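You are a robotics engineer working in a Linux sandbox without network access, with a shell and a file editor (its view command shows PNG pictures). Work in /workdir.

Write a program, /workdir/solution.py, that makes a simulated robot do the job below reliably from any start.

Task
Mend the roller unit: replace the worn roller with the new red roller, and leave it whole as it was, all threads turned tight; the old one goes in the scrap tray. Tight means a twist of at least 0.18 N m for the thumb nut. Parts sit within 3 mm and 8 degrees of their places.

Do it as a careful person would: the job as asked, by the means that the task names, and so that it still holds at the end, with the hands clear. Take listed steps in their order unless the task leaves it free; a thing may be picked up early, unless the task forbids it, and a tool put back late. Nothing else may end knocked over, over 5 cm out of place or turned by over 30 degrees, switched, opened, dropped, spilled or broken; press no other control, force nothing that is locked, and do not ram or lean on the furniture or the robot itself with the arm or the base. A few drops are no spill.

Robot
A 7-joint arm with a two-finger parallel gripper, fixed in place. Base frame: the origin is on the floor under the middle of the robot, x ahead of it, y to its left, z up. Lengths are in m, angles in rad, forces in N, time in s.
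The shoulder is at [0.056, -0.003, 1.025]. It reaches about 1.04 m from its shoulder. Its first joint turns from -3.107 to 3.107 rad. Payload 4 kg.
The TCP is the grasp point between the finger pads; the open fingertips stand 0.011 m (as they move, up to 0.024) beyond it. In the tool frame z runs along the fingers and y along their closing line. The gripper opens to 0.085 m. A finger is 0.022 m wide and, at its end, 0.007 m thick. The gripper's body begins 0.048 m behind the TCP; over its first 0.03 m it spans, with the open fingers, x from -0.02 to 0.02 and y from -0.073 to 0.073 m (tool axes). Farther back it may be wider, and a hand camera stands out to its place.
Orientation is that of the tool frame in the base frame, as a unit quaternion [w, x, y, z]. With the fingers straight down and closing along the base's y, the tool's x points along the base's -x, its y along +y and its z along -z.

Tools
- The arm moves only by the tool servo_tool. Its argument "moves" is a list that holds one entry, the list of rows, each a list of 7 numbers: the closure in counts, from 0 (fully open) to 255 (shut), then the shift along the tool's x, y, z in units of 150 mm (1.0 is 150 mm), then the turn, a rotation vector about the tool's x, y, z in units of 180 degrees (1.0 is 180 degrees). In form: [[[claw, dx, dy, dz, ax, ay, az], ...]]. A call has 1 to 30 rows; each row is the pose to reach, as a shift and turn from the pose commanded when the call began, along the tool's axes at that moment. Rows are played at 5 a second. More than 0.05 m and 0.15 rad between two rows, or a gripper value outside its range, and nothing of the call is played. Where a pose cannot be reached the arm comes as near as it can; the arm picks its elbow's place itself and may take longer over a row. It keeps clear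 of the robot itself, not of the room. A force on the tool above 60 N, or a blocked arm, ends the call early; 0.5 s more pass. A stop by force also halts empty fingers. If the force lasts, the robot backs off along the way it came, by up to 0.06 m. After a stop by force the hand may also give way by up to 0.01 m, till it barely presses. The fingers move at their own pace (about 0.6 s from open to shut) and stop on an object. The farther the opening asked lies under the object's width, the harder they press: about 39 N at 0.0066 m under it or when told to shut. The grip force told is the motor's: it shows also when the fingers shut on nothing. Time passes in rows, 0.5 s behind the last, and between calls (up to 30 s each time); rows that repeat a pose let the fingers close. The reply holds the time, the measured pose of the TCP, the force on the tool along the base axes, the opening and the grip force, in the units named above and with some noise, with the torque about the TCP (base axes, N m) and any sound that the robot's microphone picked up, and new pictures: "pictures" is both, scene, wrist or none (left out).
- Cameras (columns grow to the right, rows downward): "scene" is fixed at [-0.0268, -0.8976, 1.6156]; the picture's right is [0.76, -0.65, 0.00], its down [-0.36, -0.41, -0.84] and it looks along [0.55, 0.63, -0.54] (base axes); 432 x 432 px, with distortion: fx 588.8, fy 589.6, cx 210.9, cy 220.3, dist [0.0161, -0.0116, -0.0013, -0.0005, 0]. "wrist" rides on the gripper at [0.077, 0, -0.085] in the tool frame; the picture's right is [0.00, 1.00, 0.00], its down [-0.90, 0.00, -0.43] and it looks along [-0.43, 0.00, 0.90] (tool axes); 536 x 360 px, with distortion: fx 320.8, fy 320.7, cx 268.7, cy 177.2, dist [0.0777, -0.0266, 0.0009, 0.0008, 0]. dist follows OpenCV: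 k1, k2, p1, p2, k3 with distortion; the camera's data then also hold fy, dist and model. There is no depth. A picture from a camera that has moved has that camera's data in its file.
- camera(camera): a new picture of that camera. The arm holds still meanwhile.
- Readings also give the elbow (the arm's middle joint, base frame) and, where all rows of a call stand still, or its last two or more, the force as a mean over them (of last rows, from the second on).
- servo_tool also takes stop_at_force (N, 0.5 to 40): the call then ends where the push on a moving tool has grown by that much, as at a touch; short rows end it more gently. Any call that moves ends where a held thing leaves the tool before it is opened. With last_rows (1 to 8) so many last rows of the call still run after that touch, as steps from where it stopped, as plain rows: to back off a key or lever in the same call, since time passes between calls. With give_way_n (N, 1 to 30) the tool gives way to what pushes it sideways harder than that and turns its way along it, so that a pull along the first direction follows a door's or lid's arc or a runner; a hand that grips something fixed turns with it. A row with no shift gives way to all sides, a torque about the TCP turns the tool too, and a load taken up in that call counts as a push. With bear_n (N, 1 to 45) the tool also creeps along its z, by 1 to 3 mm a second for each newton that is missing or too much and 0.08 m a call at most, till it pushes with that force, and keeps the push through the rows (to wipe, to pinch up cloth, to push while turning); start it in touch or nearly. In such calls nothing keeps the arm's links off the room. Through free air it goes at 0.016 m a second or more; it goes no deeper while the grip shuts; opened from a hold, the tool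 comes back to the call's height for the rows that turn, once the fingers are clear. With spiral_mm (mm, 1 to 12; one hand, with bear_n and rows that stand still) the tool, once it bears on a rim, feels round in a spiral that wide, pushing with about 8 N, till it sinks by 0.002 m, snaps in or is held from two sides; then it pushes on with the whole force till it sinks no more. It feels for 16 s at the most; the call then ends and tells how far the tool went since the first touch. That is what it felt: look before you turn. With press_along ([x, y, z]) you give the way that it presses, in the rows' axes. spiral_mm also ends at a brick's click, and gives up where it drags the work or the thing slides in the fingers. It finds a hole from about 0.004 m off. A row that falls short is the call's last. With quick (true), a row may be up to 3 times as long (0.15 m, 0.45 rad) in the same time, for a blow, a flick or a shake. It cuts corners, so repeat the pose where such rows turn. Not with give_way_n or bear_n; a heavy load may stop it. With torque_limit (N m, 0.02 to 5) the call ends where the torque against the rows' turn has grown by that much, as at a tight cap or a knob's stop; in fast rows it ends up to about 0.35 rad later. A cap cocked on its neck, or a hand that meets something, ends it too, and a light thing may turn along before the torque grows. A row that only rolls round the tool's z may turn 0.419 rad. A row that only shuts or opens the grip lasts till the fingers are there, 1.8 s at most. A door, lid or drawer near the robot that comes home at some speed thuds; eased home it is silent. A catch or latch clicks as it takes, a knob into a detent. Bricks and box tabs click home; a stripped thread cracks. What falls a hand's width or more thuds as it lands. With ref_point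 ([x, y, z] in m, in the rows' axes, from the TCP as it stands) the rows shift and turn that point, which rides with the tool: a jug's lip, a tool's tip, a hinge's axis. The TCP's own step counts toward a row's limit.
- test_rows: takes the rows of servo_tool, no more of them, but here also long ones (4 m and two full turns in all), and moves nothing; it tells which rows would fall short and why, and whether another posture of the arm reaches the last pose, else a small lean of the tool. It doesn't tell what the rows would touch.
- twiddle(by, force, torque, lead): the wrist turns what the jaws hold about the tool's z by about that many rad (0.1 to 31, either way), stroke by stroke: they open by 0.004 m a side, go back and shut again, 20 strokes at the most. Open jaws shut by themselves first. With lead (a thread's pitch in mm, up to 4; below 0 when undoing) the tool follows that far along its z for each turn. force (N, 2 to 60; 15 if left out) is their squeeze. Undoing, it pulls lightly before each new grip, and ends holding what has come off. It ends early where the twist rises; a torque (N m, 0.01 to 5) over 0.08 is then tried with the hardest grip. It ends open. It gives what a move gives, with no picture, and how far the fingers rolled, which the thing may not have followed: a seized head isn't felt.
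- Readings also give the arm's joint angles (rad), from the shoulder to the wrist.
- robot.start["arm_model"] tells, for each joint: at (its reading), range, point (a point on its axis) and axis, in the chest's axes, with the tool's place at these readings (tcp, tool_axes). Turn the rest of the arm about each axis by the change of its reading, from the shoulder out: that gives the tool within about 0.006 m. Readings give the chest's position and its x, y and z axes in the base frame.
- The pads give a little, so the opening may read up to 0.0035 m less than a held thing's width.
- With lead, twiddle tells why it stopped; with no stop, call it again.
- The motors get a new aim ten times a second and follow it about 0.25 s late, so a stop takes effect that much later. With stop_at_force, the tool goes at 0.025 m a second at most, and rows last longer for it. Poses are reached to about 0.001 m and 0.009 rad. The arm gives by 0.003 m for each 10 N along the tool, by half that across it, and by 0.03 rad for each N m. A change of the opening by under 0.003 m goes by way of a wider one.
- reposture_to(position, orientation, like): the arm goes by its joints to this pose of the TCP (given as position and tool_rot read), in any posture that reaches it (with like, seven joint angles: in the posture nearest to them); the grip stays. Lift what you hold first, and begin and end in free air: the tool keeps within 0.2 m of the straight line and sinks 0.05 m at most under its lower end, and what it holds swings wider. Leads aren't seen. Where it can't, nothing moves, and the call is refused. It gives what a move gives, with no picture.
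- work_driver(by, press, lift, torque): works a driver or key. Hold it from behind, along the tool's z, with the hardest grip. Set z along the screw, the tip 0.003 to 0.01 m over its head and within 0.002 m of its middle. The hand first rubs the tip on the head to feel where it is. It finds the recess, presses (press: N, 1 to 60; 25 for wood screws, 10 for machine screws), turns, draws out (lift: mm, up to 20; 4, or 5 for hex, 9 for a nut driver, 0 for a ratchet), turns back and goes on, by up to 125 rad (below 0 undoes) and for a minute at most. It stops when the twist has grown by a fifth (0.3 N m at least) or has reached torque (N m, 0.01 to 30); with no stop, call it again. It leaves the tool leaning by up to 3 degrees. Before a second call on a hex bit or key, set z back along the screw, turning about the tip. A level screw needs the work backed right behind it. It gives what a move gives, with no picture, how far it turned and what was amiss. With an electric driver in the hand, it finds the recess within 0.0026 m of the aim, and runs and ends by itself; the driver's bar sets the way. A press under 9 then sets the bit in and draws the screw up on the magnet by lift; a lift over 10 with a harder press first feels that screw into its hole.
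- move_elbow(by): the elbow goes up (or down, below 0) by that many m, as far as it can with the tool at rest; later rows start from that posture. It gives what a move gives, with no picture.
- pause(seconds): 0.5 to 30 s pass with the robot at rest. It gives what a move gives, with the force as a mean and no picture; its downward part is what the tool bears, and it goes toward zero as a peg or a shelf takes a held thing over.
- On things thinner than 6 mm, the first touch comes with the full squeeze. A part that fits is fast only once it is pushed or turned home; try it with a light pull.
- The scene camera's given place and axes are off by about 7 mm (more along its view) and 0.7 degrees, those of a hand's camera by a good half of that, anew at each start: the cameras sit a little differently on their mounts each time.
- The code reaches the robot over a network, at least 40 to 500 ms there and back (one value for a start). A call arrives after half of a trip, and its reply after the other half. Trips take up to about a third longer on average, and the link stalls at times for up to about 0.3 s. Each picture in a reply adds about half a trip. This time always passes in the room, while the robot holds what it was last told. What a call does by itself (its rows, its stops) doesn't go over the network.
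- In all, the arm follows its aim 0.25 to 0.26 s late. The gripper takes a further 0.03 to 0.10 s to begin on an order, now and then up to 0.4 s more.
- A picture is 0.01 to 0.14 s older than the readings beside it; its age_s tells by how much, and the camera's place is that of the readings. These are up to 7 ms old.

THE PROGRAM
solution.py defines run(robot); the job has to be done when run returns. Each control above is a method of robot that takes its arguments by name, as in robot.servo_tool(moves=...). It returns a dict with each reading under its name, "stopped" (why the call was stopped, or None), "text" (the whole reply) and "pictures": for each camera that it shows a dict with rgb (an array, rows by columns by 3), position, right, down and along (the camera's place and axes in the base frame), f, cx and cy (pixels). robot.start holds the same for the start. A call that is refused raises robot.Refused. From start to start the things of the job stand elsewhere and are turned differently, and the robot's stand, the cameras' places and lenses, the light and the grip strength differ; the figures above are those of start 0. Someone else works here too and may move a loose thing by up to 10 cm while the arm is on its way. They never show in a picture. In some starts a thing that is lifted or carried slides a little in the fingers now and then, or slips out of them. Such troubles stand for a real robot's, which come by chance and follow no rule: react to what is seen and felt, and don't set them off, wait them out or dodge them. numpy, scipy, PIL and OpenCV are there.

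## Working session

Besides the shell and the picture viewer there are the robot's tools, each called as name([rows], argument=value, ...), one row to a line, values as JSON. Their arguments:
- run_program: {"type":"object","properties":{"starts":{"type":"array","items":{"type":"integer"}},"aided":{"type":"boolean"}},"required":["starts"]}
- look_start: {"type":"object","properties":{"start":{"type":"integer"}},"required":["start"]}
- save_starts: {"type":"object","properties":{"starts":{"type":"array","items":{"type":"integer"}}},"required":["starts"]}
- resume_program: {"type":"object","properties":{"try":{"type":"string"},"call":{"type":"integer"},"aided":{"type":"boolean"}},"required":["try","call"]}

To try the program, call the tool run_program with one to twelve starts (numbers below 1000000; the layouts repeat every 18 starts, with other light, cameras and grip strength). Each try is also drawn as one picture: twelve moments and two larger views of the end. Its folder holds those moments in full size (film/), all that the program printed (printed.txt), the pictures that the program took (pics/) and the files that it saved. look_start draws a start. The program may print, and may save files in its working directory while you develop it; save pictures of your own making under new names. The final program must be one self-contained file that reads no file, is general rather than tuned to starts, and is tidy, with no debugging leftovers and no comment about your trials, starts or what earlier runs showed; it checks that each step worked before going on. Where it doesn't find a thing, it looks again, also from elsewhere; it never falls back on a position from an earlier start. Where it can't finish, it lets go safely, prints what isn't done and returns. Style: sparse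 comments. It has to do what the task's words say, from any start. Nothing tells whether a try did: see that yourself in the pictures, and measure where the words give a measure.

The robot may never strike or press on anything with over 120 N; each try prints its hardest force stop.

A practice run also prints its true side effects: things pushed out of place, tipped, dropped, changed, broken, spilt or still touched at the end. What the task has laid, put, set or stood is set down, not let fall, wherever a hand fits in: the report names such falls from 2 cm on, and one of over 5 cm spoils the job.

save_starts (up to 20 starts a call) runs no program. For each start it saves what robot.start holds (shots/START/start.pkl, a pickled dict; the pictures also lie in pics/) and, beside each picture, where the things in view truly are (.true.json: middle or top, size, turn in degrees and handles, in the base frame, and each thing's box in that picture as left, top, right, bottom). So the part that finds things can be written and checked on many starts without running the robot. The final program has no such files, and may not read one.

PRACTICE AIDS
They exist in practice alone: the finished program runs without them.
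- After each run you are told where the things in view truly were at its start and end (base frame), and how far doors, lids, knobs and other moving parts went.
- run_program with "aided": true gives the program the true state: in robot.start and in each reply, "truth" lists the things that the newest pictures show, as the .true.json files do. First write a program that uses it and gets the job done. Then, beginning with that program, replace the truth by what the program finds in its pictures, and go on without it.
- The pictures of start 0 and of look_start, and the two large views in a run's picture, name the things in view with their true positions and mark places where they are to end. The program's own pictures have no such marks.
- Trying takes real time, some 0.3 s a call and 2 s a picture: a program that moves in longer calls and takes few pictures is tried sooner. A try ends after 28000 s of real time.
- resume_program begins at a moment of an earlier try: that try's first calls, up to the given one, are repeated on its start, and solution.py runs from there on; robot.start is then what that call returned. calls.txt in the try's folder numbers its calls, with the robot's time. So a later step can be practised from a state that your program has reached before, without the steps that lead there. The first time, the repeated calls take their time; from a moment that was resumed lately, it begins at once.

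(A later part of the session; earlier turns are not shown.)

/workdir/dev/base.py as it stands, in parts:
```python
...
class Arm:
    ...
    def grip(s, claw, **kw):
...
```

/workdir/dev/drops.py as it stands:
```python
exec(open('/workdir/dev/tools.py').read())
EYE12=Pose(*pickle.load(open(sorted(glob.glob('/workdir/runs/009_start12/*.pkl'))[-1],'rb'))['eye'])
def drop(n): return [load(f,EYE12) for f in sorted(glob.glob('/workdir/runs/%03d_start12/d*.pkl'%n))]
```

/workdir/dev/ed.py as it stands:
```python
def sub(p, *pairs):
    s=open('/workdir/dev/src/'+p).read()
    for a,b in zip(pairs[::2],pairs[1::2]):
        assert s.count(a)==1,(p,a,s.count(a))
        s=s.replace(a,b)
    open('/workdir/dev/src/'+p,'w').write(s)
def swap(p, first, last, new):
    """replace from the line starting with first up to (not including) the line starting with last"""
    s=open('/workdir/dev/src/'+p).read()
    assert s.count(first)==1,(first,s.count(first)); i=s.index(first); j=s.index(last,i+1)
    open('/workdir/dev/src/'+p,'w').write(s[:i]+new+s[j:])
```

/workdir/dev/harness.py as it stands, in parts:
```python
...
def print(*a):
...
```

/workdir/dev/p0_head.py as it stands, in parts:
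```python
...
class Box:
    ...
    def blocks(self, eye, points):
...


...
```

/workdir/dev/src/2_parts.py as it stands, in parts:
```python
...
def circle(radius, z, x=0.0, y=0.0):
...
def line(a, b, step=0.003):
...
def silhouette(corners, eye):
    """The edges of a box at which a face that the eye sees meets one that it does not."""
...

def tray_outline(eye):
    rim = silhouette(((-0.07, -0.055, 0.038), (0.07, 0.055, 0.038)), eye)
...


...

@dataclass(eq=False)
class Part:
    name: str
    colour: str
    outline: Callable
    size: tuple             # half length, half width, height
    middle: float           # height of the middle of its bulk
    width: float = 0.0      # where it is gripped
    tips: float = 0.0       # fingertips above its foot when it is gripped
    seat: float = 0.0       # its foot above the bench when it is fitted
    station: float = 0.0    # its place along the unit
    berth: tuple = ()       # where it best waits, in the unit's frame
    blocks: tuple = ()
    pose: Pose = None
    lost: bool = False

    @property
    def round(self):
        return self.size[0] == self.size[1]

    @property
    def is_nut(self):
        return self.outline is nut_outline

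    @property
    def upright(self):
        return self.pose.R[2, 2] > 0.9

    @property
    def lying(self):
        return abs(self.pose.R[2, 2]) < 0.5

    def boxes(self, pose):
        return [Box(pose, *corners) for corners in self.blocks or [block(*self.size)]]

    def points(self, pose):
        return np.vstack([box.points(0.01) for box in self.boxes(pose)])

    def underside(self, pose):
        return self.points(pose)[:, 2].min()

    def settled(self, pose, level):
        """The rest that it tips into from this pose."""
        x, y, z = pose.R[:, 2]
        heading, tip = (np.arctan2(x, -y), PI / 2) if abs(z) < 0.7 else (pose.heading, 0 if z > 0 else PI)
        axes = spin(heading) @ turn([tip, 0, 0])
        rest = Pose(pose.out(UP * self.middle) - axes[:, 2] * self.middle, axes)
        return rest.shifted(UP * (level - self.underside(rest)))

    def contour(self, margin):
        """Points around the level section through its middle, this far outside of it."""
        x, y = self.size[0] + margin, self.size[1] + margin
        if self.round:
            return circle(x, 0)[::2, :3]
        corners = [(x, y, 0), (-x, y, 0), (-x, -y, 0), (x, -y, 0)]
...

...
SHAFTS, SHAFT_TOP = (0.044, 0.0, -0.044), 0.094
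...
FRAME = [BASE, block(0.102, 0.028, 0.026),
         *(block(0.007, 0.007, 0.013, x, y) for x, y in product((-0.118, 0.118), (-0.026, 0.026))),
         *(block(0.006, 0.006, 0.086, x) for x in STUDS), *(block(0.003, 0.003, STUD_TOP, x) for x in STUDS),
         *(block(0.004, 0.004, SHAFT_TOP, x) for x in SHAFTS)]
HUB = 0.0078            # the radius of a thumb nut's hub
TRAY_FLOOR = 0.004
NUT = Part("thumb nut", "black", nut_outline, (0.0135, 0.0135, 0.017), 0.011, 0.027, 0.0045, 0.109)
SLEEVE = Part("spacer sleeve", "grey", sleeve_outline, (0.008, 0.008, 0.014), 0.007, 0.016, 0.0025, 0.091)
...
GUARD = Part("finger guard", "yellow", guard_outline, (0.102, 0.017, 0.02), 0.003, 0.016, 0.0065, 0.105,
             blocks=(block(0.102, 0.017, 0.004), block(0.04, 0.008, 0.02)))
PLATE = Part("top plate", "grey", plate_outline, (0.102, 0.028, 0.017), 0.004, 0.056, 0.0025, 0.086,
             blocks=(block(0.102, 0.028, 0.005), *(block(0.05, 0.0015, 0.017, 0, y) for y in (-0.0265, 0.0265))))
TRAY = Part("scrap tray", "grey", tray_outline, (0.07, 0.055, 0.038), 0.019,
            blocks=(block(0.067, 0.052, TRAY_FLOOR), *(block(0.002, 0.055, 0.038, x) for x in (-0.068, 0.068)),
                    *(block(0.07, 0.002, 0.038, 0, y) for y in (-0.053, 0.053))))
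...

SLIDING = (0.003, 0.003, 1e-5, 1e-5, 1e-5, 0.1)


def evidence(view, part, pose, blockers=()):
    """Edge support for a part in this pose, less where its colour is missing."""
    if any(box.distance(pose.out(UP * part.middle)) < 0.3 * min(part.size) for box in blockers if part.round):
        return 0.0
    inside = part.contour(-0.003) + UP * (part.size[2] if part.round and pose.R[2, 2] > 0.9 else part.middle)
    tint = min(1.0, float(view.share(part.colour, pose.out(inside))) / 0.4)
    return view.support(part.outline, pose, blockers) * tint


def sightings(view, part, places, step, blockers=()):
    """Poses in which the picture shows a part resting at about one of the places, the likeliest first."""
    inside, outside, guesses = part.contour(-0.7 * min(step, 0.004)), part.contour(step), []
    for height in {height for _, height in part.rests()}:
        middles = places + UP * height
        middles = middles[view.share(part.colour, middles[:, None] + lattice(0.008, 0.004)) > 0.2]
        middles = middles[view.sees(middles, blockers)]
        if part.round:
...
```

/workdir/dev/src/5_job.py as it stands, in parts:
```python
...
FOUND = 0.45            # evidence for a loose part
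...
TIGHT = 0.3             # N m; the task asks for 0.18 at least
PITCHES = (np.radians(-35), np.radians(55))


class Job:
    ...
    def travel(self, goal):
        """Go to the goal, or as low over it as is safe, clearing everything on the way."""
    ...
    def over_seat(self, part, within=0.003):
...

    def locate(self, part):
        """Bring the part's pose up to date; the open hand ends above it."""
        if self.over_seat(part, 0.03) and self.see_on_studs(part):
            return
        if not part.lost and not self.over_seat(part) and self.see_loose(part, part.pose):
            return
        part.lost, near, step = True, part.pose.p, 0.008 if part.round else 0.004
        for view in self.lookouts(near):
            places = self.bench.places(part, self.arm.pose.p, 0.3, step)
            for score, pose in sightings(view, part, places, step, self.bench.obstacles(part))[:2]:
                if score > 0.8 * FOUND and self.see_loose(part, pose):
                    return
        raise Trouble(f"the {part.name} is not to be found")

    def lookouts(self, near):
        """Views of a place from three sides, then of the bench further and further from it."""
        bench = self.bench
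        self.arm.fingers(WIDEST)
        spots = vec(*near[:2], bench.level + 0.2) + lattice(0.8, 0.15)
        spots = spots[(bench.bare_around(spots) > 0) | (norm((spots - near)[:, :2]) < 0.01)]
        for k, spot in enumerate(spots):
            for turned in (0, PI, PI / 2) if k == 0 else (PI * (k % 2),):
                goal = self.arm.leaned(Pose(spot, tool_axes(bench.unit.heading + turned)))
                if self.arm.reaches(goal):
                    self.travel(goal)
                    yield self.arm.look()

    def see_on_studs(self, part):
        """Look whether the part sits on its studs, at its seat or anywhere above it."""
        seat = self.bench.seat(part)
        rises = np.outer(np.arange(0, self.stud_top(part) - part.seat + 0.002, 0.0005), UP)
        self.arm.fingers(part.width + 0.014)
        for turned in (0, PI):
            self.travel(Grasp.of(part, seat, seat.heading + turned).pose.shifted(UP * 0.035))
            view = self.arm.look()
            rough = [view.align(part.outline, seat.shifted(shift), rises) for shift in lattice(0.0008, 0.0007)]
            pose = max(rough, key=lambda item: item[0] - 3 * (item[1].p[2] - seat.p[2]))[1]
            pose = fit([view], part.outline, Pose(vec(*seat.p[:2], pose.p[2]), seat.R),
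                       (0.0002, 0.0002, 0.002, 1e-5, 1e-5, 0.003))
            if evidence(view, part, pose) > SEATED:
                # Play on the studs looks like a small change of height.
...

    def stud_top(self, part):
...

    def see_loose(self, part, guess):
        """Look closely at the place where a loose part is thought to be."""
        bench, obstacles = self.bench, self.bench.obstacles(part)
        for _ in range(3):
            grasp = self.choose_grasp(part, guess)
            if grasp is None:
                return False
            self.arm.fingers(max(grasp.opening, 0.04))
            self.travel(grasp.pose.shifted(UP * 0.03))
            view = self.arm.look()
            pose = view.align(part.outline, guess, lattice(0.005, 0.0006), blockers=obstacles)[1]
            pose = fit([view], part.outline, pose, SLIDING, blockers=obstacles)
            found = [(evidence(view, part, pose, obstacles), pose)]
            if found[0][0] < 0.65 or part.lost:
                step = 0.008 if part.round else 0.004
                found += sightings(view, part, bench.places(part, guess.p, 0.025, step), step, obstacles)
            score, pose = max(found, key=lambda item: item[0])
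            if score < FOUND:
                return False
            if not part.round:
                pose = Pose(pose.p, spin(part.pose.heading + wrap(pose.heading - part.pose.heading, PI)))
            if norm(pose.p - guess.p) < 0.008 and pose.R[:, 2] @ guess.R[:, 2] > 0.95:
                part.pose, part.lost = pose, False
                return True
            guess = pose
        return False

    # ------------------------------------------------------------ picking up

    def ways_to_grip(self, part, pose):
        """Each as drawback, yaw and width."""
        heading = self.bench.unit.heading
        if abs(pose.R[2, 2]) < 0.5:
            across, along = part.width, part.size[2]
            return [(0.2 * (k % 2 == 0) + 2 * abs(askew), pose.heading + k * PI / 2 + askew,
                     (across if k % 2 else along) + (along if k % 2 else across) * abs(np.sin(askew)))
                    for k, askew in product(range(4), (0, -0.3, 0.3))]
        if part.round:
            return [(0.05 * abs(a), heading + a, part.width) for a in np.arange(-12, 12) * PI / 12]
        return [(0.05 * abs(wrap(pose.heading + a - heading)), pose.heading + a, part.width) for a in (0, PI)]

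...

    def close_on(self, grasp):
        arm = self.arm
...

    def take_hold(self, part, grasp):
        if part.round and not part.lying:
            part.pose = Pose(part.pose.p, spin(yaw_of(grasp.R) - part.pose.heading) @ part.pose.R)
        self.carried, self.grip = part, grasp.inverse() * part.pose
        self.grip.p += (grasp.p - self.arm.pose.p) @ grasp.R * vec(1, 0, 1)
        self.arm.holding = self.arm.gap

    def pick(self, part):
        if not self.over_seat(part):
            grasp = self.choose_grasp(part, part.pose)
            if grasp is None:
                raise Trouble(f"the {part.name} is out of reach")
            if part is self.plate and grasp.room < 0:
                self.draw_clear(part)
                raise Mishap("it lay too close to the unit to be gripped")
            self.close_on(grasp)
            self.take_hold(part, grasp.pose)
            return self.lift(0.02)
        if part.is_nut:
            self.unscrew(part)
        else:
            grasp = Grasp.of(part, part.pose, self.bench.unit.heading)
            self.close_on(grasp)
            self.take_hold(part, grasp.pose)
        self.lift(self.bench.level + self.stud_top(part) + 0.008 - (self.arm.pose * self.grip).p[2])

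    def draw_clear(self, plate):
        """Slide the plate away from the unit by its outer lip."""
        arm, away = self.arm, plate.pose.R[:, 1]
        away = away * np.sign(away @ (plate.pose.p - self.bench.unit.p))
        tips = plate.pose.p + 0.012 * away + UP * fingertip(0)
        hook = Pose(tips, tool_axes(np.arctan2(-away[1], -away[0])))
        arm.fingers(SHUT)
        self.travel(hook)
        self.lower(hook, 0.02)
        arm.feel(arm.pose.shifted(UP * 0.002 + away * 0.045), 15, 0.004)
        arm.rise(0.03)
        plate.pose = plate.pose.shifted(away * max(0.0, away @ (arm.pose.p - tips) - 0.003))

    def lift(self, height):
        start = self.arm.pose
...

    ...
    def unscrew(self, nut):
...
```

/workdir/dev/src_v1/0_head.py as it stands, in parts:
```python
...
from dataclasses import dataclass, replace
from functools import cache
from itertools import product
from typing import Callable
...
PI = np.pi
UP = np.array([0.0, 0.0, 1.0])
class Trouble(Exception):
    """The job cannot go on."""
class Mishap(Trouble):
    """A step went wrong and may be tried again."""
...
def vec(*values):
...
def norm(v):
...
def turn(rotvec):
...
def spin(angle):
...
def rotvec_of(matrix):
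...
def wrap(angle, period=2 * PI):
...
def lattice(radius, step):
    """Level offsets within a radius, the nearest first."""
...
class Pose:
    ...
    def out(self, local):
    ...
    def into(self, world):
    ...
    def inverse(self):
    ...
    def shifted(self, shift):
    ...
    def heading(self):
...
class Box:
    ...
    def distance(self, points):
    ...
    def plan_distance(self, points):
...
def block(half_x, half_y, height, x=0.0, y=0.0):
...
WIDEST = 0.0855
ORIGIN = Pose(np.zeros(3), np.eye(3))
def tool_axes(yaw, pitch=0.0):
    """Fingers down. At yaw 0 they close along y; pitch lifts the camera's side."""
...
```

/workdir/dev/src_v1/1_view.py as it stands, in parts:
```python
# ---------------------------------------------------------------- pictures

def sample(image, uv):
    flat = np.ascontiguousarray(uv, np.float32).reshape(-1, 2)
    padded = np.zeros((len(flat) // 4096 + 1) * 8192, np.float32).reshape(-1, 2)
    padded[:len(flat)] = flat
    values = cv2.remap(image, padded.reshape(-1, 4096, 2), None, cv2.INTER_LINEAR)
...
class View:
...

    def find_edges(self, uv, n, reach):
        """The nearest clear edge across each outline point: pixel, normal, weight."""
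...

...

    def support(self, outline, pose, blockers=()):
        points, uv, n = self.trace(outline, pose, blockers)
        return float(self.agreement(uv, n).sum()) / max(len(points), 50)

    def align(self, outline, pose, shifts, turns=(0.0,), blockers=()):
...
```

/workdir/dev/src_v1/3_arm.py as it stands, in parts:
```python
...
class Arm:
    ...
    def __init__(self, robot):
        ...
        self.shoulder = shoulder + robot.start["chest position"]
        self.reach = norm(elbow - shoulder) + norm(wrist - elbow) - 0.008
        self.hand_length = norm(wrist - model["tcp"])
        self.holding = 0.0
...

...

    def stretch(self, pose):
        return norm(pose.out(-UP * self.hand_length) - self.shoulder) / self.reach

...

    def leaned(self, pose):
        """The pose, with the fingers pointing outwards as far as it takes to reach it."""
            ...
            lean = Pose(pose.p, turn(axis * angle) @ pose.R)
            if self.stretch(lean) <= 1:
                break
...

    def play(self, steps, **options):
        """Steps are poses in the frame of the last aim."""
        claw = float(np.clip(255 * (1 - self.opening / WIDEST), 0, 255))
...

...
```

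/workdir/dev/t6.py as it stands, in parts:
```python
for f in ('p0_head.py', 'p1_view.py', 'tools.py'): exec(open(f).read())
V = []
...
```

```bash
cd /workdir; python3 - <<'E'
exec(open('/workdir/dev/ed.py').read())
sub('0_head.py','from functools import cache\n','from functools import cache, cached_property\n')
sub('1_view.py','''    def find_edges(self''','''    @cached_property
    def edge_distances(self):
        """How far each pixel is from an edge, for each of twelve directions of its normal, one below the other."""
        angle, faint = np.arctan2(self.slant[..., 1], self.slant[..., 0]) / 2, norm(self.slant) * self.open < 0.6
        return np.vstack([cv2.distanceTransform(np.uint8(faint | (np.abs(wrap(angle - a, PI)) > 0.2)), cv2.DIST_L2, 3)
                          for a in np.arange(12) * PI / 12])

    def nearness(self, points, tangents, blur):
        """Like share, but of the points that lie within about so many pixels of an edge in their direction."""
        uv, n = self.normals(points, tangents)
        seen = sample(self.open, uv)
        uv[..., 1] += len(self.open) * (np.round(np.arctan2(n[..., 1], n[..., 0]) * 12 / PI) % 12)
        near = seen / (1 + (sample(self.edge_distances, uv) / blur) ** 2)
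        return near.mean(-1) / np.maximum(seen.mean(-1), 0.7)

    def find_edges(self''',
'''    def support(self, outline, pose, blockers=()):
        points, uv, n = self.trace(outline, pose, blockers)
        return float(self.agreement(uv, n).sum()) / max(len(points), 50)
''','''    def support(self, outline, pose, blockers=(), all_round=False):
        """How much of the outline shows. All round, its weakest direction counts: a straight edge won't do."""
        points, uv, n = self.trace(outline, pose, blockers)
        agreement = self.agreement(uv, n)
        mean = float(agreement.sum()) / max(len(points), 50)
        if not all_round:
            return mean
        weights = (n @ circle_directions(12)) ** 6
        return min(mean, float(((agreement @ weights + 1.5 * mean) / (weights.sum(0) + 3)).min()))
''')
sub('1_view.py','weights = (n @ circle_directions(12)) ** 6','weights = (n @ [np.cos(DIRECTIONS), np.sin(DIRECTIONS)]) ** 6',
'for a in np.arange(12) * PI / 12])','for a in DIRECTIONS])',
'# ---------------------------------------------------------------- pictures\n\n','# ---------------------------------------------------------------- pictures\n\nDIRECTIONS = np.arange(12) * PI / 12\n\n\n')
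sub('2_parts.py','HUB = 0.0078 ','HUB = 0.008  ')
swap('2_parts.py','def evidence(','def sightings(','''def evidence(view, part, pose, blockers=()):
    """Edge support for a part in this pose, less where its colour is missing. Loose parts come with blockers."""
    loose = part.round and len(blockers) > 0
    if loose and any(box.distance(pose.out(UP * part.middle)) < 0.3 * min(part.size) for box in blockers):
        return 0.0
    upright = pose.R[2, 2] > 0.9
    inside = part.contour(-0.003) + UP * (part.size[2] if part.round and upright else part.middle)
    score = min(1.0, float(view.share(part.colour, pose.out(inside))) / 0.4)
    if part.is_nut and abs(pose.R[2, 2]) > 0.9:
        top = Pose(pose.p + UP * part.size[2] * upright, np.eye(3))
        hub_shows = view.align(lambda eye: circle(HUB, 0), top, lattice(0.003, 0.0004))[0] > 0.48
        score *= 0.35 if hub_shows == upright else 1.0
    return score * view.support(part.outline, pose, blockers, all_round=loose)


''')
s=open('/workdir/dev/src/2_parts.py').read().rstrip('\n')+'''


def tumbled(views, part, near, obstacles):
    """The likeliest pose of a long part that lies near this place on the bench in any attitude, and its evidence."""
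    x, y, _ = part.size
    rim = np.vstack([line((-x, s * y, 0), (x, s * y, 0), 0.028) for s in (-1, 1)]
                    + [line((s * x, -y, 0), (s * x, y, 0), 0.6 * y) for s in (-1, 1)])
    core = rim[:14, :3] * (1, 0.3, 0)
    obstacles = [box for box in obstacles if box.plan_distance(near) < 0.3]

    def clearance(points):
        return np.min([points[..., 2] - near[2], *(box.distance(points) for box in obstacles)], axis=0)

    def merit(states, blur=None):
        """A state is the middle of the flange, and its roll, slope and heading."""
        axes = Rotation.from_euler("xyz", states[:, 3:]).as_matrix().transpose(0, 2, 1)
        inside = states[:, None, :3] + core @ axes
        score = np.mean([view.share(part.colour, inside) for view in views], axis=0)
        if blur:
            score *= np.mean([view.nearness(states[:, None, :3] + rim[:, :3] @ axes, rim[:, 3:] @ axes, blur)
                              for view in views], axis=0)
            score *= 1 + 60 * np.clip(clearance(inside).min(1), -0.01, 0)
        return score

    random = np.random.default_rng(0)
    states = random.uniform(-1, 1, (120000, 6)) * (0.15, 0.15, 1, PI / 2, 0.9, PI / 2)
    states[:, 4] *= random.random(len(states)) ** 3
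    states[:, 2] = np.abs(x * np.sin(states[:, 4])) + 0.003 + 0.13 * np.abs(states[:, 2]) ** 2.5
    states[:, :3] += near
    states = states[np.argsort(-merit(states))[:20000]]
    for step, blur in enumerate(np.geomspace(12, 2, 14)):
        states = states[np.argsort(-merit(states, blur))[:max(60, int(500 * 0.75 ** step))]]
        steps = random.normal(0, blur, (len(states), 24, 6)) * (0.0008, 0.0008, 0.0008, 0.03, 0.008, 0.008)
        steps *= random.random(steps.shape) < 0.5
        tries = np.concatenate([states[:, None], states[:, None] + steps], axis=1)
        states = tries[np.arange(len(tries)), merit(tries.reshape(-1, 6), blur).reshape(-1, 25).argmax(1)]
    starts = []
    for state in states[np.argsort(-merit(states, 2))]:
        flange = Pose(state[:3], Rotation.from_euler("xyz", state[3:]).as_matrix())
        if len(starts) < 10 and all(norm(flange.p - other.p) > 0.008 or abs(flange.R[:, 2] @ other.R[:, 2]) < 0.97
                                    for other in starts):
            starts += [Pose(flange.p, flange.R @ turn([roll, 0, 0])) for roll in (0, PI)]
    found = []
    for flange in starts:
        pose = fit(views, part.outline, flange * Pose(-UP * 0.0025, np.eye(3)), (0.004, 0.004, 0.004, 0.15, 0.04, 0.04),
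                   flange.R, obstacles, (5, 3, 2, 1.5))
        # It neither floats nor sinks into anything.
        amiss = max(clearance(part.points(pose)).min() - 0.003, -clearance(pose.out(core + UP * 0.002)).min(), 0)
        score = np.mean([evidence(view, part, pose, obstacles) for view in views]) * (1 - 30 * min(amiss, 0.01))
        found.append((score, pose))
    return max(found, key=lambda item: item[0])


'''
open('/workdir/dev/src/2_parts.py','w').write(s)
E
cat dev/u5.py | head -20
cat > dev/v2.py <<'E'
exec(open('/workdir/dev/drops.py').read())
import sys
def world(call):
    f=sorted(glob.glob('/workdir/runs/009_start12/*.pkl'))
    return f
def obstacles(truth, name):
    d=pickle.load(open(sorted(glob.glob('/workdir/runs/009_start12/*.pkl'))[-1],'rb')); unit=Pose(*d['unit'])
    ob=[Box(unit,*c) for c in FRAME+[block(.012,.012,.085,x) for x in SHAFTS]]
    for t in truth:
        P={'top plate':PLATE,'finger guard':GUARD,'spacer sleeve':SLEEVE,'thumb nut':NUT,'scrap tray':TRAY}.get(t['name'])
        if P and t['name']!=name: ob+=P.boxes(Pose(vec(*t['centre'])-UP*P.size[2]/2,spin(np.radians(t['yaw']))))
    return ob
ims=[]
for n in [int(a) for a in sys.argv[1:]]:
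    vs=drop(n); name='top plate' if n<15 else 'finger guard'; P=PLATE if n<15 else GUARD
    tr={(t['name'],tuple(t.get('centre') or ())):t for v in vs for t in v.truth}.values()
    t=[t for t in tr if t['name']==name][0]; t0=time.time()
    s,pose=tumbled(vs,P,vec(*vs[1].tool.p[:2],.74),obstacles(tr,name))
    print(n,'%.2f'%s,np.round(pose.out(UP*P.size[2]/2),4),'tilt %.0f head %.0f'%(np.degrees(np.arccos(pose.R[2,2])),np.degrees(pose.heading)),'| true',t['centre'],t['tilt'],t['yaw'],'%.1fs'%(time.time()-t0))
    ims+=[overlay(v,[(P.outline,pose)],sc=1) for v in vs]
sheet(ims,3)
E
python3 dev/v2.py 10 11 12 13 14 15 16 17 18
```

```text
"""Sightings of round parts over whole real pictures: true ones and phantoms."""
exec(open('/workdir/dev/tools.py').read())
import sys
def bench_of(v):
    b=Bench(v.extra['unit'][0][2]); b.unit=Pose(*v.extra['unit']); b.inland[:]=-1
    b.fixed=[Box(b.unit,*c) for c in FRAME+[block(.012,.012,.085,x) for x in SHAFTS]]
    for n,(p,R,lost,st) in v.extra['parts'].items():
        proto=NUT if 'nut' in n else SLEEVE if 'sleeve' in n else GUARD if 'guard' in n else PLATE if 'plate' in n else COLLAR if 'collar' in n else TRAY if 'tray' in n else replace(ROLLER,colour='brown') if 'worn' in n else ROLLER
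        b.parts.append(replace(proto,name=n,pose=Pose(p,R),station=st))
    return b
if __name__=='__main__':
  out=[]
  for r in sys.argv[2:]:
    for f in sorted(glob.glob(f'/workdir/runs/{r}/*.pkl'))[5::2]:
        v=load(f)
        if v.extra['held'] or not v.extra['unit']: continue
        b=bench_of(v)
        for part in b.parts:
            if part.name not in ('left thumb nut','left spacer sleeve','thrust collar','worn roller','red roller'): continue
            ob=b.obstacles(part)
10 0.97 [ 0.5927 -0.0658  0.7526] tilt 173 head -86 | true [0.593, -0.066, 0.752] 174 -86.0 12.3s
11 0.98 [ 0.5643 -0.0948  0.75  ] tilt 179 head -70 | true [0.564, -0.095, 0.748] 180 -70.0 11.9s
12 0.94 [ 0.5167 -0.0756  0.7502] tilt 178 head 65 | true [0.517, -0.076, 0.748] 180 -115.0 11.1s
13 0.89 [ 0.6597 -0.1003  0.8352] tilt 1 head 90 | true [0.66, -0.1, 0.834] 0 -90.0 16.9s
14 0.97 [ 0.5643 -0.0947  0.75  ] tilt 179 head -70 | true [0.564, -0.095, 0.748] 180 -70.0 11.3s
15 0.95 [ 0.6597 -0.1005  0.8395] tilt 180 head 90 | true [0.66, -0.1, 0.855] 0 -90.0 15.1s
16 0.91 [ 0.5545 -0.0806  0.7523] tilt 120 head 72 | true [0.555, -0.08, 0.752] 119 -108.0 15.4s
17 0.87 [ 0.6422 -0.0999  0.8504] tilt 63 head -90 | true [0.642, -0.1, 0.851] 63 -90.0 14.7s
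18 0.98 [ 0.5714 -0.1007  0.751 ] tilt 179 head -86 | true [0.571, -0.101, 0.75] 180 -86.0 10.7s
```

```bash
cd /workdir; cat > dev/v3.py <<'E'
exec(open('/workdir/dev/v2.py').read().split('ims=[]')[0])
def crest(P):
    if P is GUARD: return lambda e: np.vstack([line((-.035,y,.0195),(.035,y,.0195)) for y in (-.006,.006)]+[line((x,-.006,.0195),(x,.006,.0195),.0015) for x in (-.039,.039)])
    return lambda e: np.vstack([line((-.05,y,.0165),(.05,y,.0165)) for y in (-.025,.025)])
def foot(P):
    return lambda e: np.vstack([line((-.05,y,.005),(.05,y,.005)) for y in (-.025,.025)])
for n,c,tilt,yaw in ((10,[.5927,-.0658,.7526],174,-86),(11,[.5643,-.0948,.749],180,-70),(12,[.5167,-.0756,.749],180,-115),(13,[.6597,-.1003,.8345],0,90),(15,[.6597,-.1005,.855],0,90),(18,[.5714,-.1007,.75],180,-86)):
    vs=drop(n); name='top plate' if n<15 else 'finger guard'; P=PLATE if n<15 else GUARD
    tr={(t['name'],tuple(t.get('centre') or ())):t for v in vs for t in v.truth}.values(); ob=obstacles(tr,name)
    R=spin(np.radians(yaw))@turn([PI*(tilt>90),0,0]); true=Pose(vec(*c)-R[:,2]*P.size[2]/2,R)
    for k,h in enumerate((true, true*Pose(UP*.005,turn([PI,0,0])))):
        pose=fit(vs,P.outline,h,(0.004, 0.004, 0.004, 0.15, 0.04, 0.04),h.R,ob,(5,3,2,1.5))
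        ev=[evidence(v,P,pose,ob) for v in vs]; cnt=[len(v.trace(P.outline,pose,ob)[0]) for v in vs]
        print(n,'true' if k==0 else 'flip','up' if pose.R[2,2]>0 else 'dn',np.round(ev,2),cnt,'sum %.0f'%sum((e-.45)*c for e,c in zip(ev,cnt)),'crest',np.round([v.support(crest(P),pose,ob) for v in vs],2) if pose.R[2,2]>0 else '','foot',np.round([v.support(foot(P),pose,ob) for v in vs],2) if pose.R[2,2]>0 and P is PLATE else '','under %.4f'%P.underside(pose))
E
python3 dev/v3.py
```

```text
10 true dn [0.97 0.97 0.98] [351, 351, 264] sum 504 crest  foot  under 0.7405
10 flip up [0.89 0.84 0.88] [304, 304, 221] sum 348 crest [0.67 0.25 0.6 ] foot [0.41 0.91 0.41] under 0.7547
11 true dn [0.98 0.97 0.98] [324, 351, 296] sum 510 crest  foot  under 0.7409
11 flip up [0.94 0.86 0.87] [277, 304, 250] sum 365 crest [0.62 0.5  0.67] foot [0.31 0.93 0.52] under 0.7475
12 true dn [0.94 0.93 0.97] [351, 351, 274] sum 480 crest  foot  under 0.7408
12 flip up [0.75 0.74 0.71] [304, 304, 229] sum 242 crest [0.21 0.15 0.43] foot [0.18 0.51 0.06] under 0.7523
13 true up [0.89 0.88 0.91] [197, 244, 199] sum 282 crest [0.96 0.98 0.96] foot [0.86 0.85 0.66] under 0.8261
13 flip dn [0.88 0.83 0.91] [206, 293, 237] sum 309 crest  foot  under 0.8144
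15 true up [0.93 0.96 0.9 ] [181, 212, 183] sum 276 crest [0.89 0.89 0.88] foot  under 0.8455
15 flip dn [0.95 0.96 0.92] [156, 195, 159] sum 254 crest  foot  under 0.8293
18 true dn [0.98 0.98 0.98] [171, 216, 180] sum 299 crest  foot  under 0.7407
18 flip up [0.84 0.9  0.86] [195, 232, 204] sum 265 crest [0.05 0.32 0.02] foot  under 0.7562
```

```bash
cd /workdir; cat dev/droptest.py; cat > dev/v4.py <<'E'
exec(open('/workdir/dev/tools.py').read())
import sys
def gauge(view, part, expected, tool, mode):
    tilt = 0.03 if part.size[0] > 0.015 else 0.002
    middle = Pose(UP * part.middle, np.eye(3))
    pose = view.align(part.outline, expected, np.outer(np.linspace(-0.008, 0.008, 65), tool.R[:, 0]))[1] if mode else expected
    pose = fit([view], part.outline, pose, (0.002, 0.0003, 0.0001, 0.002, tilt, 0.004), axes=tool.R)
    return evidence(view, part, pose), (tool.R.T@((pose * middle).p - (expected * middle).p))[0]*1000, norm(rotvec_of(expected.R.T @ pose.R))
for f in sorted(glob.glob('/workdir/runs/00[689]_*/*gauge.pkl')):
    d=pickle.load(open(f,'rb'))
    if not d.get('held') or d['held'][0] not in ('finger guard','top plate'): continue
    v=load(f); P=GUARD if 'guard' in d['held'][0] else PLATE; e=v.tool*Pose(*d['held'][1:])
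    t=[t for t in v.truth if t['name']==P.name][0]; err=vec(*t['centre'])-e.out(UP*P.size[2]/2)
    print(f[14:-10].ljust(16),P.name[:3],'true x %.1f z %.1f t%d |'%(err@v.tool.R[:,0]*1000,err[2]*1000,t['tilt']),' | '.join('%.2f %5.1f %.3f'%gauge(v,P,e.shifted(v.tool.R[:,0]*o),v.tool,m) for o,m in ((0,0),(0,1),(.003,0),(.003,1),(-.003,1))))
E
python3 dev/v4.py
```

```text
import pickle, os
def run(robot):
    rng=np.random.default_rng(int.from_bytes(os.urandom(4),'little'))
    st=robot.start; w,x,y,z=st['tool_rot']; P=Pose(vec(*st['position']),Rotation.from_quat([x,y,z,w]).as_matrix())
    gap=st['finger_gap']; k=int(rng.integers(0,3)); off=rng.uniform(0,.018)
    rows=[]
    for i in range(5):
        d=P.R.T@vec(-off-0.018*i,0,0)
        rows.append([255. if i<k else 255*(1-(gap+.008)/WIDEST),*(d/.15),0,0,0])
    r=robot.servo_tool(moves=[rows]); print('k',k,'off %.3f'%off)
    out=[]
    def go(p,yaw,n,pic):
        w,x,y,z=r['tool_rot']; A=Pose(vec(*r['position']),Rotation.from_quat([x,y,z,w]).as_matrix())
        S=[A.inverse()*Pose(A.p+(p-A.p)*t,tool_axes(yaw[0]+(yaw[1]-yaw[0])*t)) for t in np.linspace(0,1,n+1)[1:]]
        return robot.servo_tool(moves=[[[0.,*(s.p/.15),*(rotvec_of(s.R)/PI)] for s in S]+[[0.,*(S[-1].p/.15),*(rotvec_of(S[-1].R)/PI)]]*3],**(dict(pictures='wrist') if pic else {}))
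    c=vec(P.p[0]-.03,P.p[1],.96)
    for yaw,n in (((PI/2,PI/2),5),((PI/2,PI),13),((PI,1.5*PI),13)):
        r=go(c,yaw,n,True); w,x,y,z=r['tool_rot']
        pickle.dump(dict(P=r['pictures']['wrist'],p=vec(*r['position']),R=Rotation.from_quat([x,y,z,w]).as_matrix(),gap=r['finger_gap'],truth=r.get('truth')),open('d%d.pkl'%len(out),'wb')); out.append(1)
    for t in r['truth']:
        if t['name']==('top plate' if gap>.04 else 'finger guard'): print(t['centre'],t['yaw'],'tilt',t['tilt'],t['foot_top_z'])
008_start11/036  top true x 0.0 z 0.2 t0 | 0.75   0.3 0.005 | 0.75   0.3 0.005 | 0.45   0.8 0.005 | 0.75  -2.7 0.005 | 0.75   3.3 0.005
008_start11/045  fin true x 0.6 z -0.1 t1 | 0.92   0.3 0.005 | 0.92   0.3 0.005 | 0.81   0.4 0.007 | 0.92  -2.7 0.005 | 0.92   3.3 0.005
008_start3/036   top true x 0.2 z 0.7 t0 | 0.72  -0.0 0.004 | 0.72  -0.0 0.004 | 0.44   0.4 0.006 | 0.72  -3.0 0.004 | 0.72   3.0 0.004
008_start3/057   fin true x -0.3 z 0.4 t0 | 0.90  -0.7 0.001 | 0.90  -0.7 0.001 | 0.81  -0.2 0.005 | 0.85  -1.5 0.006 | 0.90   2.3 0.001
008_start5/036   top true x 0.8 z -0.3 t1 | 0.75   0.4 0.002 | 0.75   0.4 0.002 | 0.45   0.9 0.001 | 0.75  -2.6 0.002 | 0.75   3.4 0.002
008_start5/045   fin true x 0.0 z 0.4 t0 | 0.93   0.3 0.005 | 0.93   0.3 0.005 | 0.87   0.3 0.005 | 0.93  -2.7 0.005 | 0.93   3.3 0.005
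009_start0/047   top true x 0.2 z -0.1 t0 | 0.76   0.7 0.001 | 0.76   0.7 0.001 | 0.45   1.1 0.001 | 0.76  -2.3 0.001 | 0.76   3.7 0.001
009_start0/060   fin true x -0.0 z -4.2 t1 | 0.65  -2.7 0.064 | 0.87   5.1 0.008 | 0.85  -2.7 0.066 | 0.87   2.1 0.008 | 0.87   8.1 0.008
009_start0/062   fin true x 1.7 z -0.2 t0 | 0.94   1.4 0.003 | 0.94   1.4 0.002 | 0.77  -0.1 0.006 | 0.94  -1.6 0.002 | 0.94   4.4 0.002
009_start0/064   fin true x 0.9 z -0.4 t0 | 0.93   0.8 0.003 | 0.92   1.1 0.003 | 0.75   1.4 0.008 | 0.93  -2.2 0.003 | 0.92   4.1 0.003
009_start0/066   fin true x 0.5 z -0.2 t0 | 0.93   0.2 0.005 | 0.94   0.1 0.006 | 0.76   0.5 0.004 | 0.94  -2.9 0.006 | 0.94   3.1 0.005
009_start0/068   fin true x -0.1 z -0.1 t0 | 0.92   0.1 0.012 | 0.92   0.1 0.012 | 0.78   0.8 0.002 | 0.91  -2.1 0.007 | 0.92   3.1 0.012
009_start0/070   fin true x 0.7 z 0.3 t0 | 0.91   0.7 0.006 | 0.91   0.7 0.006 | 0.84   0.5 0.010 | 0.91  -2.3 0.006 | 0.91   3.7 0.006
009_start0/072   fin true x 0.2 z -0.1 t0 | 0.93   0.1 0.006 | 0.93   0.1 0.006 | 0.76   1.1 0.003 | 0.93  -2.9 0.006 | 0.93   3.1 0.006
009_start0/074   fin true x 0.4 z -0.1 t0 | 0.90   0.6 0.002 | 0.90   0.6 0.002 | 0.76   0.7 0.005 | 0.90  -2.4 0.002 | 0.90   3.6 0.003
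009_start0/076   fin true x 1.3 z -0.2 t0 | 0.93   1.3 0.002 | 0.93   1.3 0.002 | 0.92   0.9 0.016 | 0.93  -1.7 0.002 | 0.93   4.3 0.002
009_start12/036  top true x 0.8 z -0.3 t0 | 0.77   0.9 0.003 | 0.77   0.9 0.003 | 0.77  -2.1 0.003 | 0.77  -2.1 0.003 | 0.77   3.9 0.003
009_start12/045  fin true x 0.3 z 0.6 t0 | 0.92   0.2 0.007 | 0.92   0.2 0.007 | 0.70   0.3 0.002 | 0.92  -2.8 0.007 | 0.92   3.2 0.007
009_start12/047  fin true x 0.8 z 0.0 t0 | 0.93   1.0 0.008 | 0.93   1.0 0.008 | 0.93   0.4 0.029 | 0.93  -2.0 0.008 | 0.93   4.0 0.008
009_start7/037   top true x 0.3 z 0.4 t0 | 0.75   0.2 0.001 | 0.75   0.2 0.001 | 0.43   1.0 0.001 | 0.75  -2.8 0.001 | 0.75   3.2 0.001
009_start7/046   fin true x -0.2 z -0.1 t0 | 0.92   0.1 0.003 | 0.92   0.1 0.003 | 0.85   0.2 0.002 | 0.92  -2.9 0.003 | 0.92   3.1 0.003
009_start7/048   fin true x 0.5 z 0.2 t0 | 0.93   1.2 0.007 | 0.93   1.3 0.007 | 0.81   0.0 0.009 | 0.93  -1.7 0.007 | 0.93   4.3 0.007
009_start7/050   fin true x -0.6 z -0.2 t0 | 0.94  -0.0 0.005 | 0.94  -0.0 0.005 | 0.84   0.2 0.003 | 0.94  -3.0 0.005 | 0.94   3.0 0.005
009_start7/052   fin true x 0.4 z -0.1 t0 | 0.94   0.1 0.003 | 0.94   0.1 0.003 | 0.79   0.3 0.009 | 0.94  -2.9 0.003 | 0.94   3.1 0.003
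```

```bash
cd /workdir; python3 - <<'E'
exec(open('/workdir/dev/ed.py').read())
# ---- parts
sub('2_parts.py','''def tray_outline(''','''def guard_crest(eye):
    return silhouette(((-0.039, -0.006, 0.0195), (0.039, 0.006, 0.0195)), eye)


def plate_crest(eye):
    return np.vstack([line((-0.05, y, 0.0165), (0.05, y, 0.0165)) for y in (-0.025, 0.025)])


def tray_outline(''',
'''    blocks: tuple = ()
''','''    blocks: tuple = ()
    crest: Callable = None  # the outline of what tells its top from its underside
''',
'''block(0.04, 0.008, 0.02)))''','''block(0.04, 0.008, 0.02)), crest=guard_crest)''',
'''for y in (-0.0265, 0.0265))))''','''for y in (-0.0265, 0.0265))),
             crest=plate_crest)''',
'''        return self.pose.R[2, 2] > 0.9

    @property
    def lying(self):
        return abs(self.pose.R[2, 2]) < 0.5
''','''        return self.pose.R[2, 2] > 0.99

    def on_side(self, pose):
        _, y, z = np.abs(pose.R[2])
        return z < (0.7 if self.round else y)
''')
swap('2_parts.py','    def settled(','    def contour(','''    def settled(self, pose, level):
        """The rest that it tips into from this pose."""
        x, y, z = pose.R[:, 2]
        heading, tip = pose.heading, 0 if z > 0 or (self.round and not self.is_nut) else PI
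        if self.on_side(pose):
            heading, tip = np.arctan2(x, -y), PI / 2
        return self.rested(spin(heading) @ turn([tip, 0, 0]), pose.out(UP * self.middle), level)

    def rested(self, axes, middle=np.zeros(3), level=0.0):
        pose = Pose(middle - axes[:, 2] * self.middle, axes)
        return pose.shifted(UP * (level - self.underside(pose)))

''')
swap('2_parts.py','@dataclass\nclass Grasp','SLIDING =','''@dataclass
class Grasp:
    pose: Pose
    width: float
    opening: float
    depth: float = 0.006    # from the fingertips back to where the part is pinched
    room: float = 0.0

    @classmethod
    def of(cls, part, pose, yaw, pitch=0.0, width=None, spare=0.014, higher=0.0, at=None):
        """The fingers close level. An upright part has its usual hold; at is another one, in its own frame."""
        width = width or part.width
        axes, slant = tool_axes(yaw, pitch), abs(np.sin(pitch))
        if at is None and pose.R[2, 2] > 0.99:
            ahead, depth = 0.0, 0.006
            pinch = pose.p + UP * (part.tips + higher + 0.011 * slant + depth * np.cos(pitch))
        else:
            pinch = pose.out(UP * part.middle if at is None else at)
            height = pinch[2] - part.underside(pose)
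            if part.round and not part.on_side(pose):
                pinch[2] += part.size[2] / 2 - height
                height = part.size[2] / 2
            ahead = -0.002 * np.sign(pitch)
            deepest = 0.014 if part.round else 0.009 + width / 2 * abs(pose.R[2, 1])
            depth = min(deepest, (height - 0.0015 - higher - (0.011 - abs(ahead)) * slant) / np.cos(pitch))
        return cls(Pose(pinch - axes @ vec(ahead, 0, fingertip(width) - depth), axes),
                   width, min(width + spare, WIDEST), depth)

    @property
    def pinch(self):
        return self.pose.out(UP * (fingertip(self.width) - self.depth))

    def moved(self, pinch, pitch):
        axes = tool_axes(yaw_of(self.pose.R), pitch)
        return replace(self, pose=Pose(pinch - axes[:, 2] * (fingertip(self.width) - self.depth), axes))

    def points(self):
        return self.pose.out(hand_points(round(self.opening, 3)))

    def is_like(self, other):
        return norm(self.pose.p - other.pose.p) < 0.01 and norm(rotvec_of(self.pose.R.T @ other.pose.R)) < 0.2


''')
s=open('/workdir/dev/src/2_parts.py').read()
i=s.index('    starts = []\n'); s=s[:i]+'''    flanges, found = [], []
    for state in states[np.argsort(-merit(states, 2))]:
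        flange = Pose(state[:3], Rotation.from_euler("xyz", state[3:]).as_matrix())
        if all(norm(flange.p - other.p) > 0.008 or abs(flange.R[:, 2] @ other.R[:, 2]) < 0.97 for other in flanges):
            flanges.append(flange)
    for flange in flanges[:5]:
        pair = [fit(views, part.outline, flange * Pose(-axes[:, 2] * 0.0025, axes), TUMBLING, flange.R, obstacles,
                    (5, 3, 2, 1.5)) for axes in (np.eye(3), turn([PI, 0, 0]))]
        up = max(pair, key=lambda pose: pose.R[2, 2])
        crest_shows = np.mean([view.support(part.crest, up, obstacles) for view in views]) > 0.7
        for pose in pair:
            score = np.mean([evidence(view, part, pose, obstacles) for view in views])
            score *= 0.8 if up.R[2, 2] > 0.85 and crest_shows != (pose is up) else 1.0
            # It neither floats nor sinks into anything.
            amiss = max(clearance(part.points(pose)).min() - 0.003, -clearance(pose.out(core + UP * 0.002)).min(), 0)
            found.append((score * (1 - 30 * min(amiss, 0.01)), pose))
    score, pose = max(found, key=lambda item: item[0])
    return score, Pose(pose.p, pose.R @ spin(PI * (pose.R[2, 1] < 0)))


'''
s=s.replace('SLIDING = (0.003, 0.003, 1e-5, 1e-5, 1e-5, 0.1)\n','SLIDING = (0.003, 0.003, 1e-5, 1e-5, 1e-5, 0.1)\nTUMBLING = (0.004, 0.004, 0.004, 0.15, 0.04, 0.04)\n')
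s=s.replace('"""The likeliest pose of a long part that lies near this place on the bench in any attitude, and its evidence."""','"""Evidence for a long part in any attitude near this place on the bench, and its likeliest pose."""')
open('/workdir/dev/src/2_parts.py','w').write(s)
# ---- arm
sub('3_arm.py','''        self.reach = norm(elbow - shoulder) + norm(wrist - elbow) - 0.008
''','''        self.upper_arm, self.forearm = norm(elbow - shoulder), norm(wrist - elbow)
        self.reach = self.upper_arm + self.forearm - 0.008
''','''        """Steps are poses in the frame of the last aim."""''','''        """Each step is a shift and a turn from the last aim."""''','if self.stretch(lean) <= 1:','if norm(self.wrist(lean)) <= self.reach:')
swap('3_arm.py','    def stretch(','    def leaned(','''    def wrist(self, pose):
        return pose.out(-UP * self.hand_length) - self.shoulder

    def reaches(self, pose, spare=0.0):
        """Whether the pose is within the joints' ranges with the elbow up, by this angle at least."""
        wrist = self.wrist(pose)
        span = norm(wrist)
        if not 0.26 + 0.2 * spare < span <= self.reach - 0.1 * spare or wrist[0] < 0.1:
            return False
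        across = vec(-wrist[1], wrist[0], 0) / norm(wrist[:2])
        droop = np.arccos((self.forearm ** 2 + span ** 2 - self.upper_arm ** 2) / (2 * self.forearm * span))
        forearm = turn(across * droop) @ wrist / span
        hinge = np.cross(forearm, pose.R[:, 2])
        hinge /= norm(hinge) + 1e-9
        angles = np.arccos(np.clip([hinge @ across, forearm @ pose.R[:, 2], -hinge @ pose.R[:, 1]], -1, 1))
        return bool((angles + spare < (1.4, 2.0, 2.75)).all())

    def works_at(self, pose, spare=0.0):
        return self.reaches(pose, spare) and self.reaches(pose.shifted(UP * 0.06), spare)

''')
# ---- job
sub('5_job.py','''PITCHES = (np.radians(-35), np.radians(55))
''','''PITCHES = (np.radians(-35), np.radians(55))     # as far as the hand leans near the bench
''')
swap('5_job.py','    def locate(','    def see_on_studs(','''    def locate(self, part):
        """Bring the part's pose up to date."""
        if part.round or not part.lost:
            if self.over_seat(part, 0.03) and self.see_on_studs(part):
                return
            if not part.lost and not self.over_seat(part) and self.see_loose(part, part.pose):
                return
        part.lost = True
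        self.arm.fingers(WIDEST)
        spots = vec(*part.pose.p[:2], self.bench.level) + lattice(0.8, 0.15)
        search = self.search_small if part.round else self.search_long
        for k, spot in enumerate(spots):
            if (k == 0 or self.bench.bare_around(spot) > 0) and search(part, spot, k):
                return
        raise Trouble(f"the {part.name} is not to be found")

    def lookouts(self, spot, height, turns):
        for turned in turns:
            for back in (0.0, 0.05, 0.1):
                towards_robot = spin(self.arm.middle_yaw(spot))[:, 0]
                goal = Pose(spot + UP * height + back * towards_robot, tool_axes(self.bench.unit.heading + turned))
                if self.arm.reaches(self.arm.leaned(goal)):
                    self.arm.fingers(WIDEST)
                    self.travel(self.arm.leaned(goal))
                    yield self.arm.look()
                    break

    def search_small(self, part, spot, count):
        for view in self.lookouts(spot, 0.2, (PI * (count % 2),) if count else (0, PI / 2, PI)):
            places = self.bench.places(part, spot, 0.3, 0.008)
            for score, pose in sightings(view, part, places, 0.008, self.bench.obstacles(part))[:2]:
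                if score > 0.75 * FOUND and self.see_loose(part, pose):
                    return True
        return False

    def search_long(self, part, spot, count):
        bench = self.bench
        for _ in range(3):
            views = list(self.lookouts(spot, 0.22, (0, PI / 2, PI)[::-1 if count % 2 else 1]))
            score, pose = tumbled(views, part, spot, bench.obstacles(part)) if len(views) > 1 else (0.0, None)
            if score < 0.75 * FOUND:
                return False
            off, spot = norm((pose.p - spot)[:2]), vec(*pose.p[:2], bench.level)
            if score > 0.8 or (score > 0.55 and off < 0.04):
                if abs(pose.R[2, 2]) > 0.999:
                    underside = part.underside(part.settled(pose, 0.0)) + pose.p[2] - part.settled(pose, 0.0).p[2]
                    pose = part.settled(pose, bench.level if underside < bench.level + 0.003 else underside)
                part.pose, part.lost = pose, False
                return not self.over_seat(part) or self.see_on_studs(part)
            count += 1
        return False

''')
sub('5_job.py','''                    underside = part.underside(part.settled(pose, 0.0)) + pose.p[2] - part.settled(pose, 0.0).p[2]
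''','''                    underside = pose.p[2] - part.settled(pose, 0.0).p[2]
''')
swap('5_job.py','    def see_loose(','    def close_on(','''    def see_loose(self, part, guess):
        """Look closely at the place where a loose part is thought to be."""
        bench, obstacles = self.bench, self.bench.obstacles(part)
        for last in (False, False, True):
            grasp = self.choose_grasp(part, guess)
            if grasp is None:
                return False
            self.arm.fingers(max(grasp.opening, 0.04))
            self.travel(grasp.pose.shifted(UP * 0.03))
            view = self.arm.look()
            pose = view.align(part.outline, guess, lattice(0.005, 0.0006), blockers=obstacles)[1]
            pose = fit([view], part.outline, pose, SLIDING, blockers=obstacles)
            found = [(evidence(view, part, pose, obstacles), pose)]
            if found[0][0] < 0.65 or part.lost:
                step = 0.008 if part.round else 0.004
                found += sightings(view, part, bench.places(part, guess.p, 0.025, step), step, obstacles)
            score, pose = max(found, key=lambda item: item[0])
            if score < (FOUND if part.round else 0.55):
                return False
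            if (norm(pose.p - guess.p) < 0.008 and pose.R[:, 2] @ guess.R[:, 2] > 0.95) or (last and score > 0.55):
                part.pose, part.lost = pose, False
                return True
            guess = pose
        return False

    # ------------------------------------------------------------ picking up

    def ways_to_grip(self, part, pose):
        """Each as drawback, yaw, pitch, width and hold."""
        heading = self.bench.unit.heading
        if part.round and part.on_side(pose):
            across, along = part.width, part.size[2]
            return [(0.2 * (k % 2 == 0) + 2 * abs(askew), pose.heading + k * PI / 2 + askew, 0.0,
                     (across if k % 2 else along) + (along if k % 2 else across) * abs(np.sin(askew)), None)
                    for k, askew in product(range(4), (0, -0.3, 0.3))]
        if part.round:
            return [(0.05 * abs(a), heading + a, 0.0, part.width, None) for a in np.arange(-12, 12) * PI / 12]
        half_width, thickness = part.blocks[0][1][1:]
        if pose.R[2, 2] > 0.99:
            holds = [(0.0, part.width, None)]
        elif part.on_side(pose):
            # The upper edge of the flange, beside the handle or the lips.
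            width = thickness + 0.016 * abs(pose.R[2, 2])
            holds = [(5 * abs(x), width, vec(x, half_width - 0.005, thickness / 2)) for x in (-0.066, 0.066, -0.08, 0.08)]
        else:
            holds = [(5 * abs(x), 2 * half_width, vec(x, 0, thickness / 2)) for x in (0, -0.035, 0.035, -0.07, 0.07)]
        slope = np.arcsin(pose.R[2, 0])
        return [(drawback + 0.05 * abs(wrap(pose.heading + a - heading)), pose.heading + a, -slope * np.cos(a), width, at)
                for (drawback, width, at), a in product(holds, (0, PI))]

    def choose_grasp(self, part, pose):
        """The plainest grasp that keeps clear of the neighbours, else the one that comes nearest to it."""
        obstacles = self.bench.obstacles(part)
        # Drawback, margin round the hand, spare opening, and how much higher than usual.
        squeezes = ((0, 0.008, 0.014, 0), (0.3, 0.003, 0.011, 0), (0.8, 0.001, 0.006, 0), (1.6, 0.001, 0.006, 0.003))
        options = product(self.ways_to_grip(part, pose), squeezes, np.arange(-5, 8) * 0.12)
        best = None
        for (_, yaw, pitch, width, at), (_, margin, spare, higher), lean in sorted(
                options, key=lambda option: option[0][0] + option[1][0] + 2 * abs(option[2])):
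            grasp = Grasp.of(part, pose, yaw, np.clip(pitch + lean, -1, 1), width, spare, higher, at)
            if self.arm.works_at(grasp.pose) and not any(map(grasp.is_like, self.failed_grasps)):
                grasp.room = self.bench.headroom(grasp.points(), margin, obstacles)
                if grasp.room > 0:
                    return grasp
                if best is None or grasp.room > best.room:
                    best = grasp
        return best

''')
swap('5_job.py','    def take_hold(','    def lift(','''    def take_hold(self, part, grasp):
        """Note how the part sits in the fingers, which square it up as they shut."""
        axes, closing = part.pose.R, grasp.pose.R[:, 1]
        if not part.on_side(part.pose):
            axes = axes @ spin(np.sign(axes[2, 2]) * (yaw_of(grasp.pose.R) - part.pose.heading))
        face = max([*axes.T, *-axes.T], key=lambda axis: axis @ closing)
        axes = Rotation.align_vectors([closing], [face])[0].as_matrix() @ axes
        pivot = part.pose.out(UP * part.middle) if part.round else grasp.pinch
        part.pose = Pose(pivot - axes @ part.pose.into(pivot), axes)
        self.carried, self.grip = part, grasp.pose.inverse() * part.pose
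        self.grip.p += (grasp.pose.p - self.arm.pose.p) @ grasp.pose.R * vec(1, 0, 1)
        self.arm.holding = self.arm.gap

    def pick(self, part):
        bench = self.bench
        if not self.over_seat(part):
            grasp = self.choose_grasp(part, part.pose)
            if grasp is None:
                raise Trouble(f"the {part.name} is out of reach")
            if grasp.room < 0 and not part.round and part.underside(part.pose) < bench.level + 0.004:
                self.draw_clear(part)
                raise Mishap("it lay too close to the unit to be gripped")
            self.close_on(grasp)
            self.take_hold(part, grasp)
            load = part.points(part.pose)
            return self.lift(max(0.02, 0.008 - bench.headroom(load, 0.006, bench.obstacles(part))))
        if part.is_nut:
            self.unscrew(part)
        else:
            grasp = Grasp.of(part, part.pose, bench.unit.heading)
            self.close_on(grasp)
            self.take_hold(part, grasp)
        self.lift(bench.level + self.stud_top(part) + 0.008 - (self.arm.pose * self.grip).p[2])

    def draw_clear(self, part):
        """Slide a long part away from the unit, with the fingertips pressed on it."""
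        arm, bench = self.arm, self.bench
        away = bench.unit.R[:, 1] * np.sign(bench.unit.into(part.pose.p)[1])
        top = part.pose.out(UP * 0.005 * (part.pose.R[2, 2] > 0)) + 0.01 * away
        yaw = np.arctan2(-away[1], -away[0])
        presses = [Grasp(ORIGIN, 0.03, 0.03, 0.0).moved(top, 0.0)]
        part.lost = True

''')
E
grep -n "align_vectors" -r dev/src | head -2; python3 -c "import scipy; print(scipy.__version__)"
```

```text
dev/src/5_job.py:391:        axes = Rotation.align_vectors([closing], [face])[0].as_matrix() @ axes
1.16.1
```

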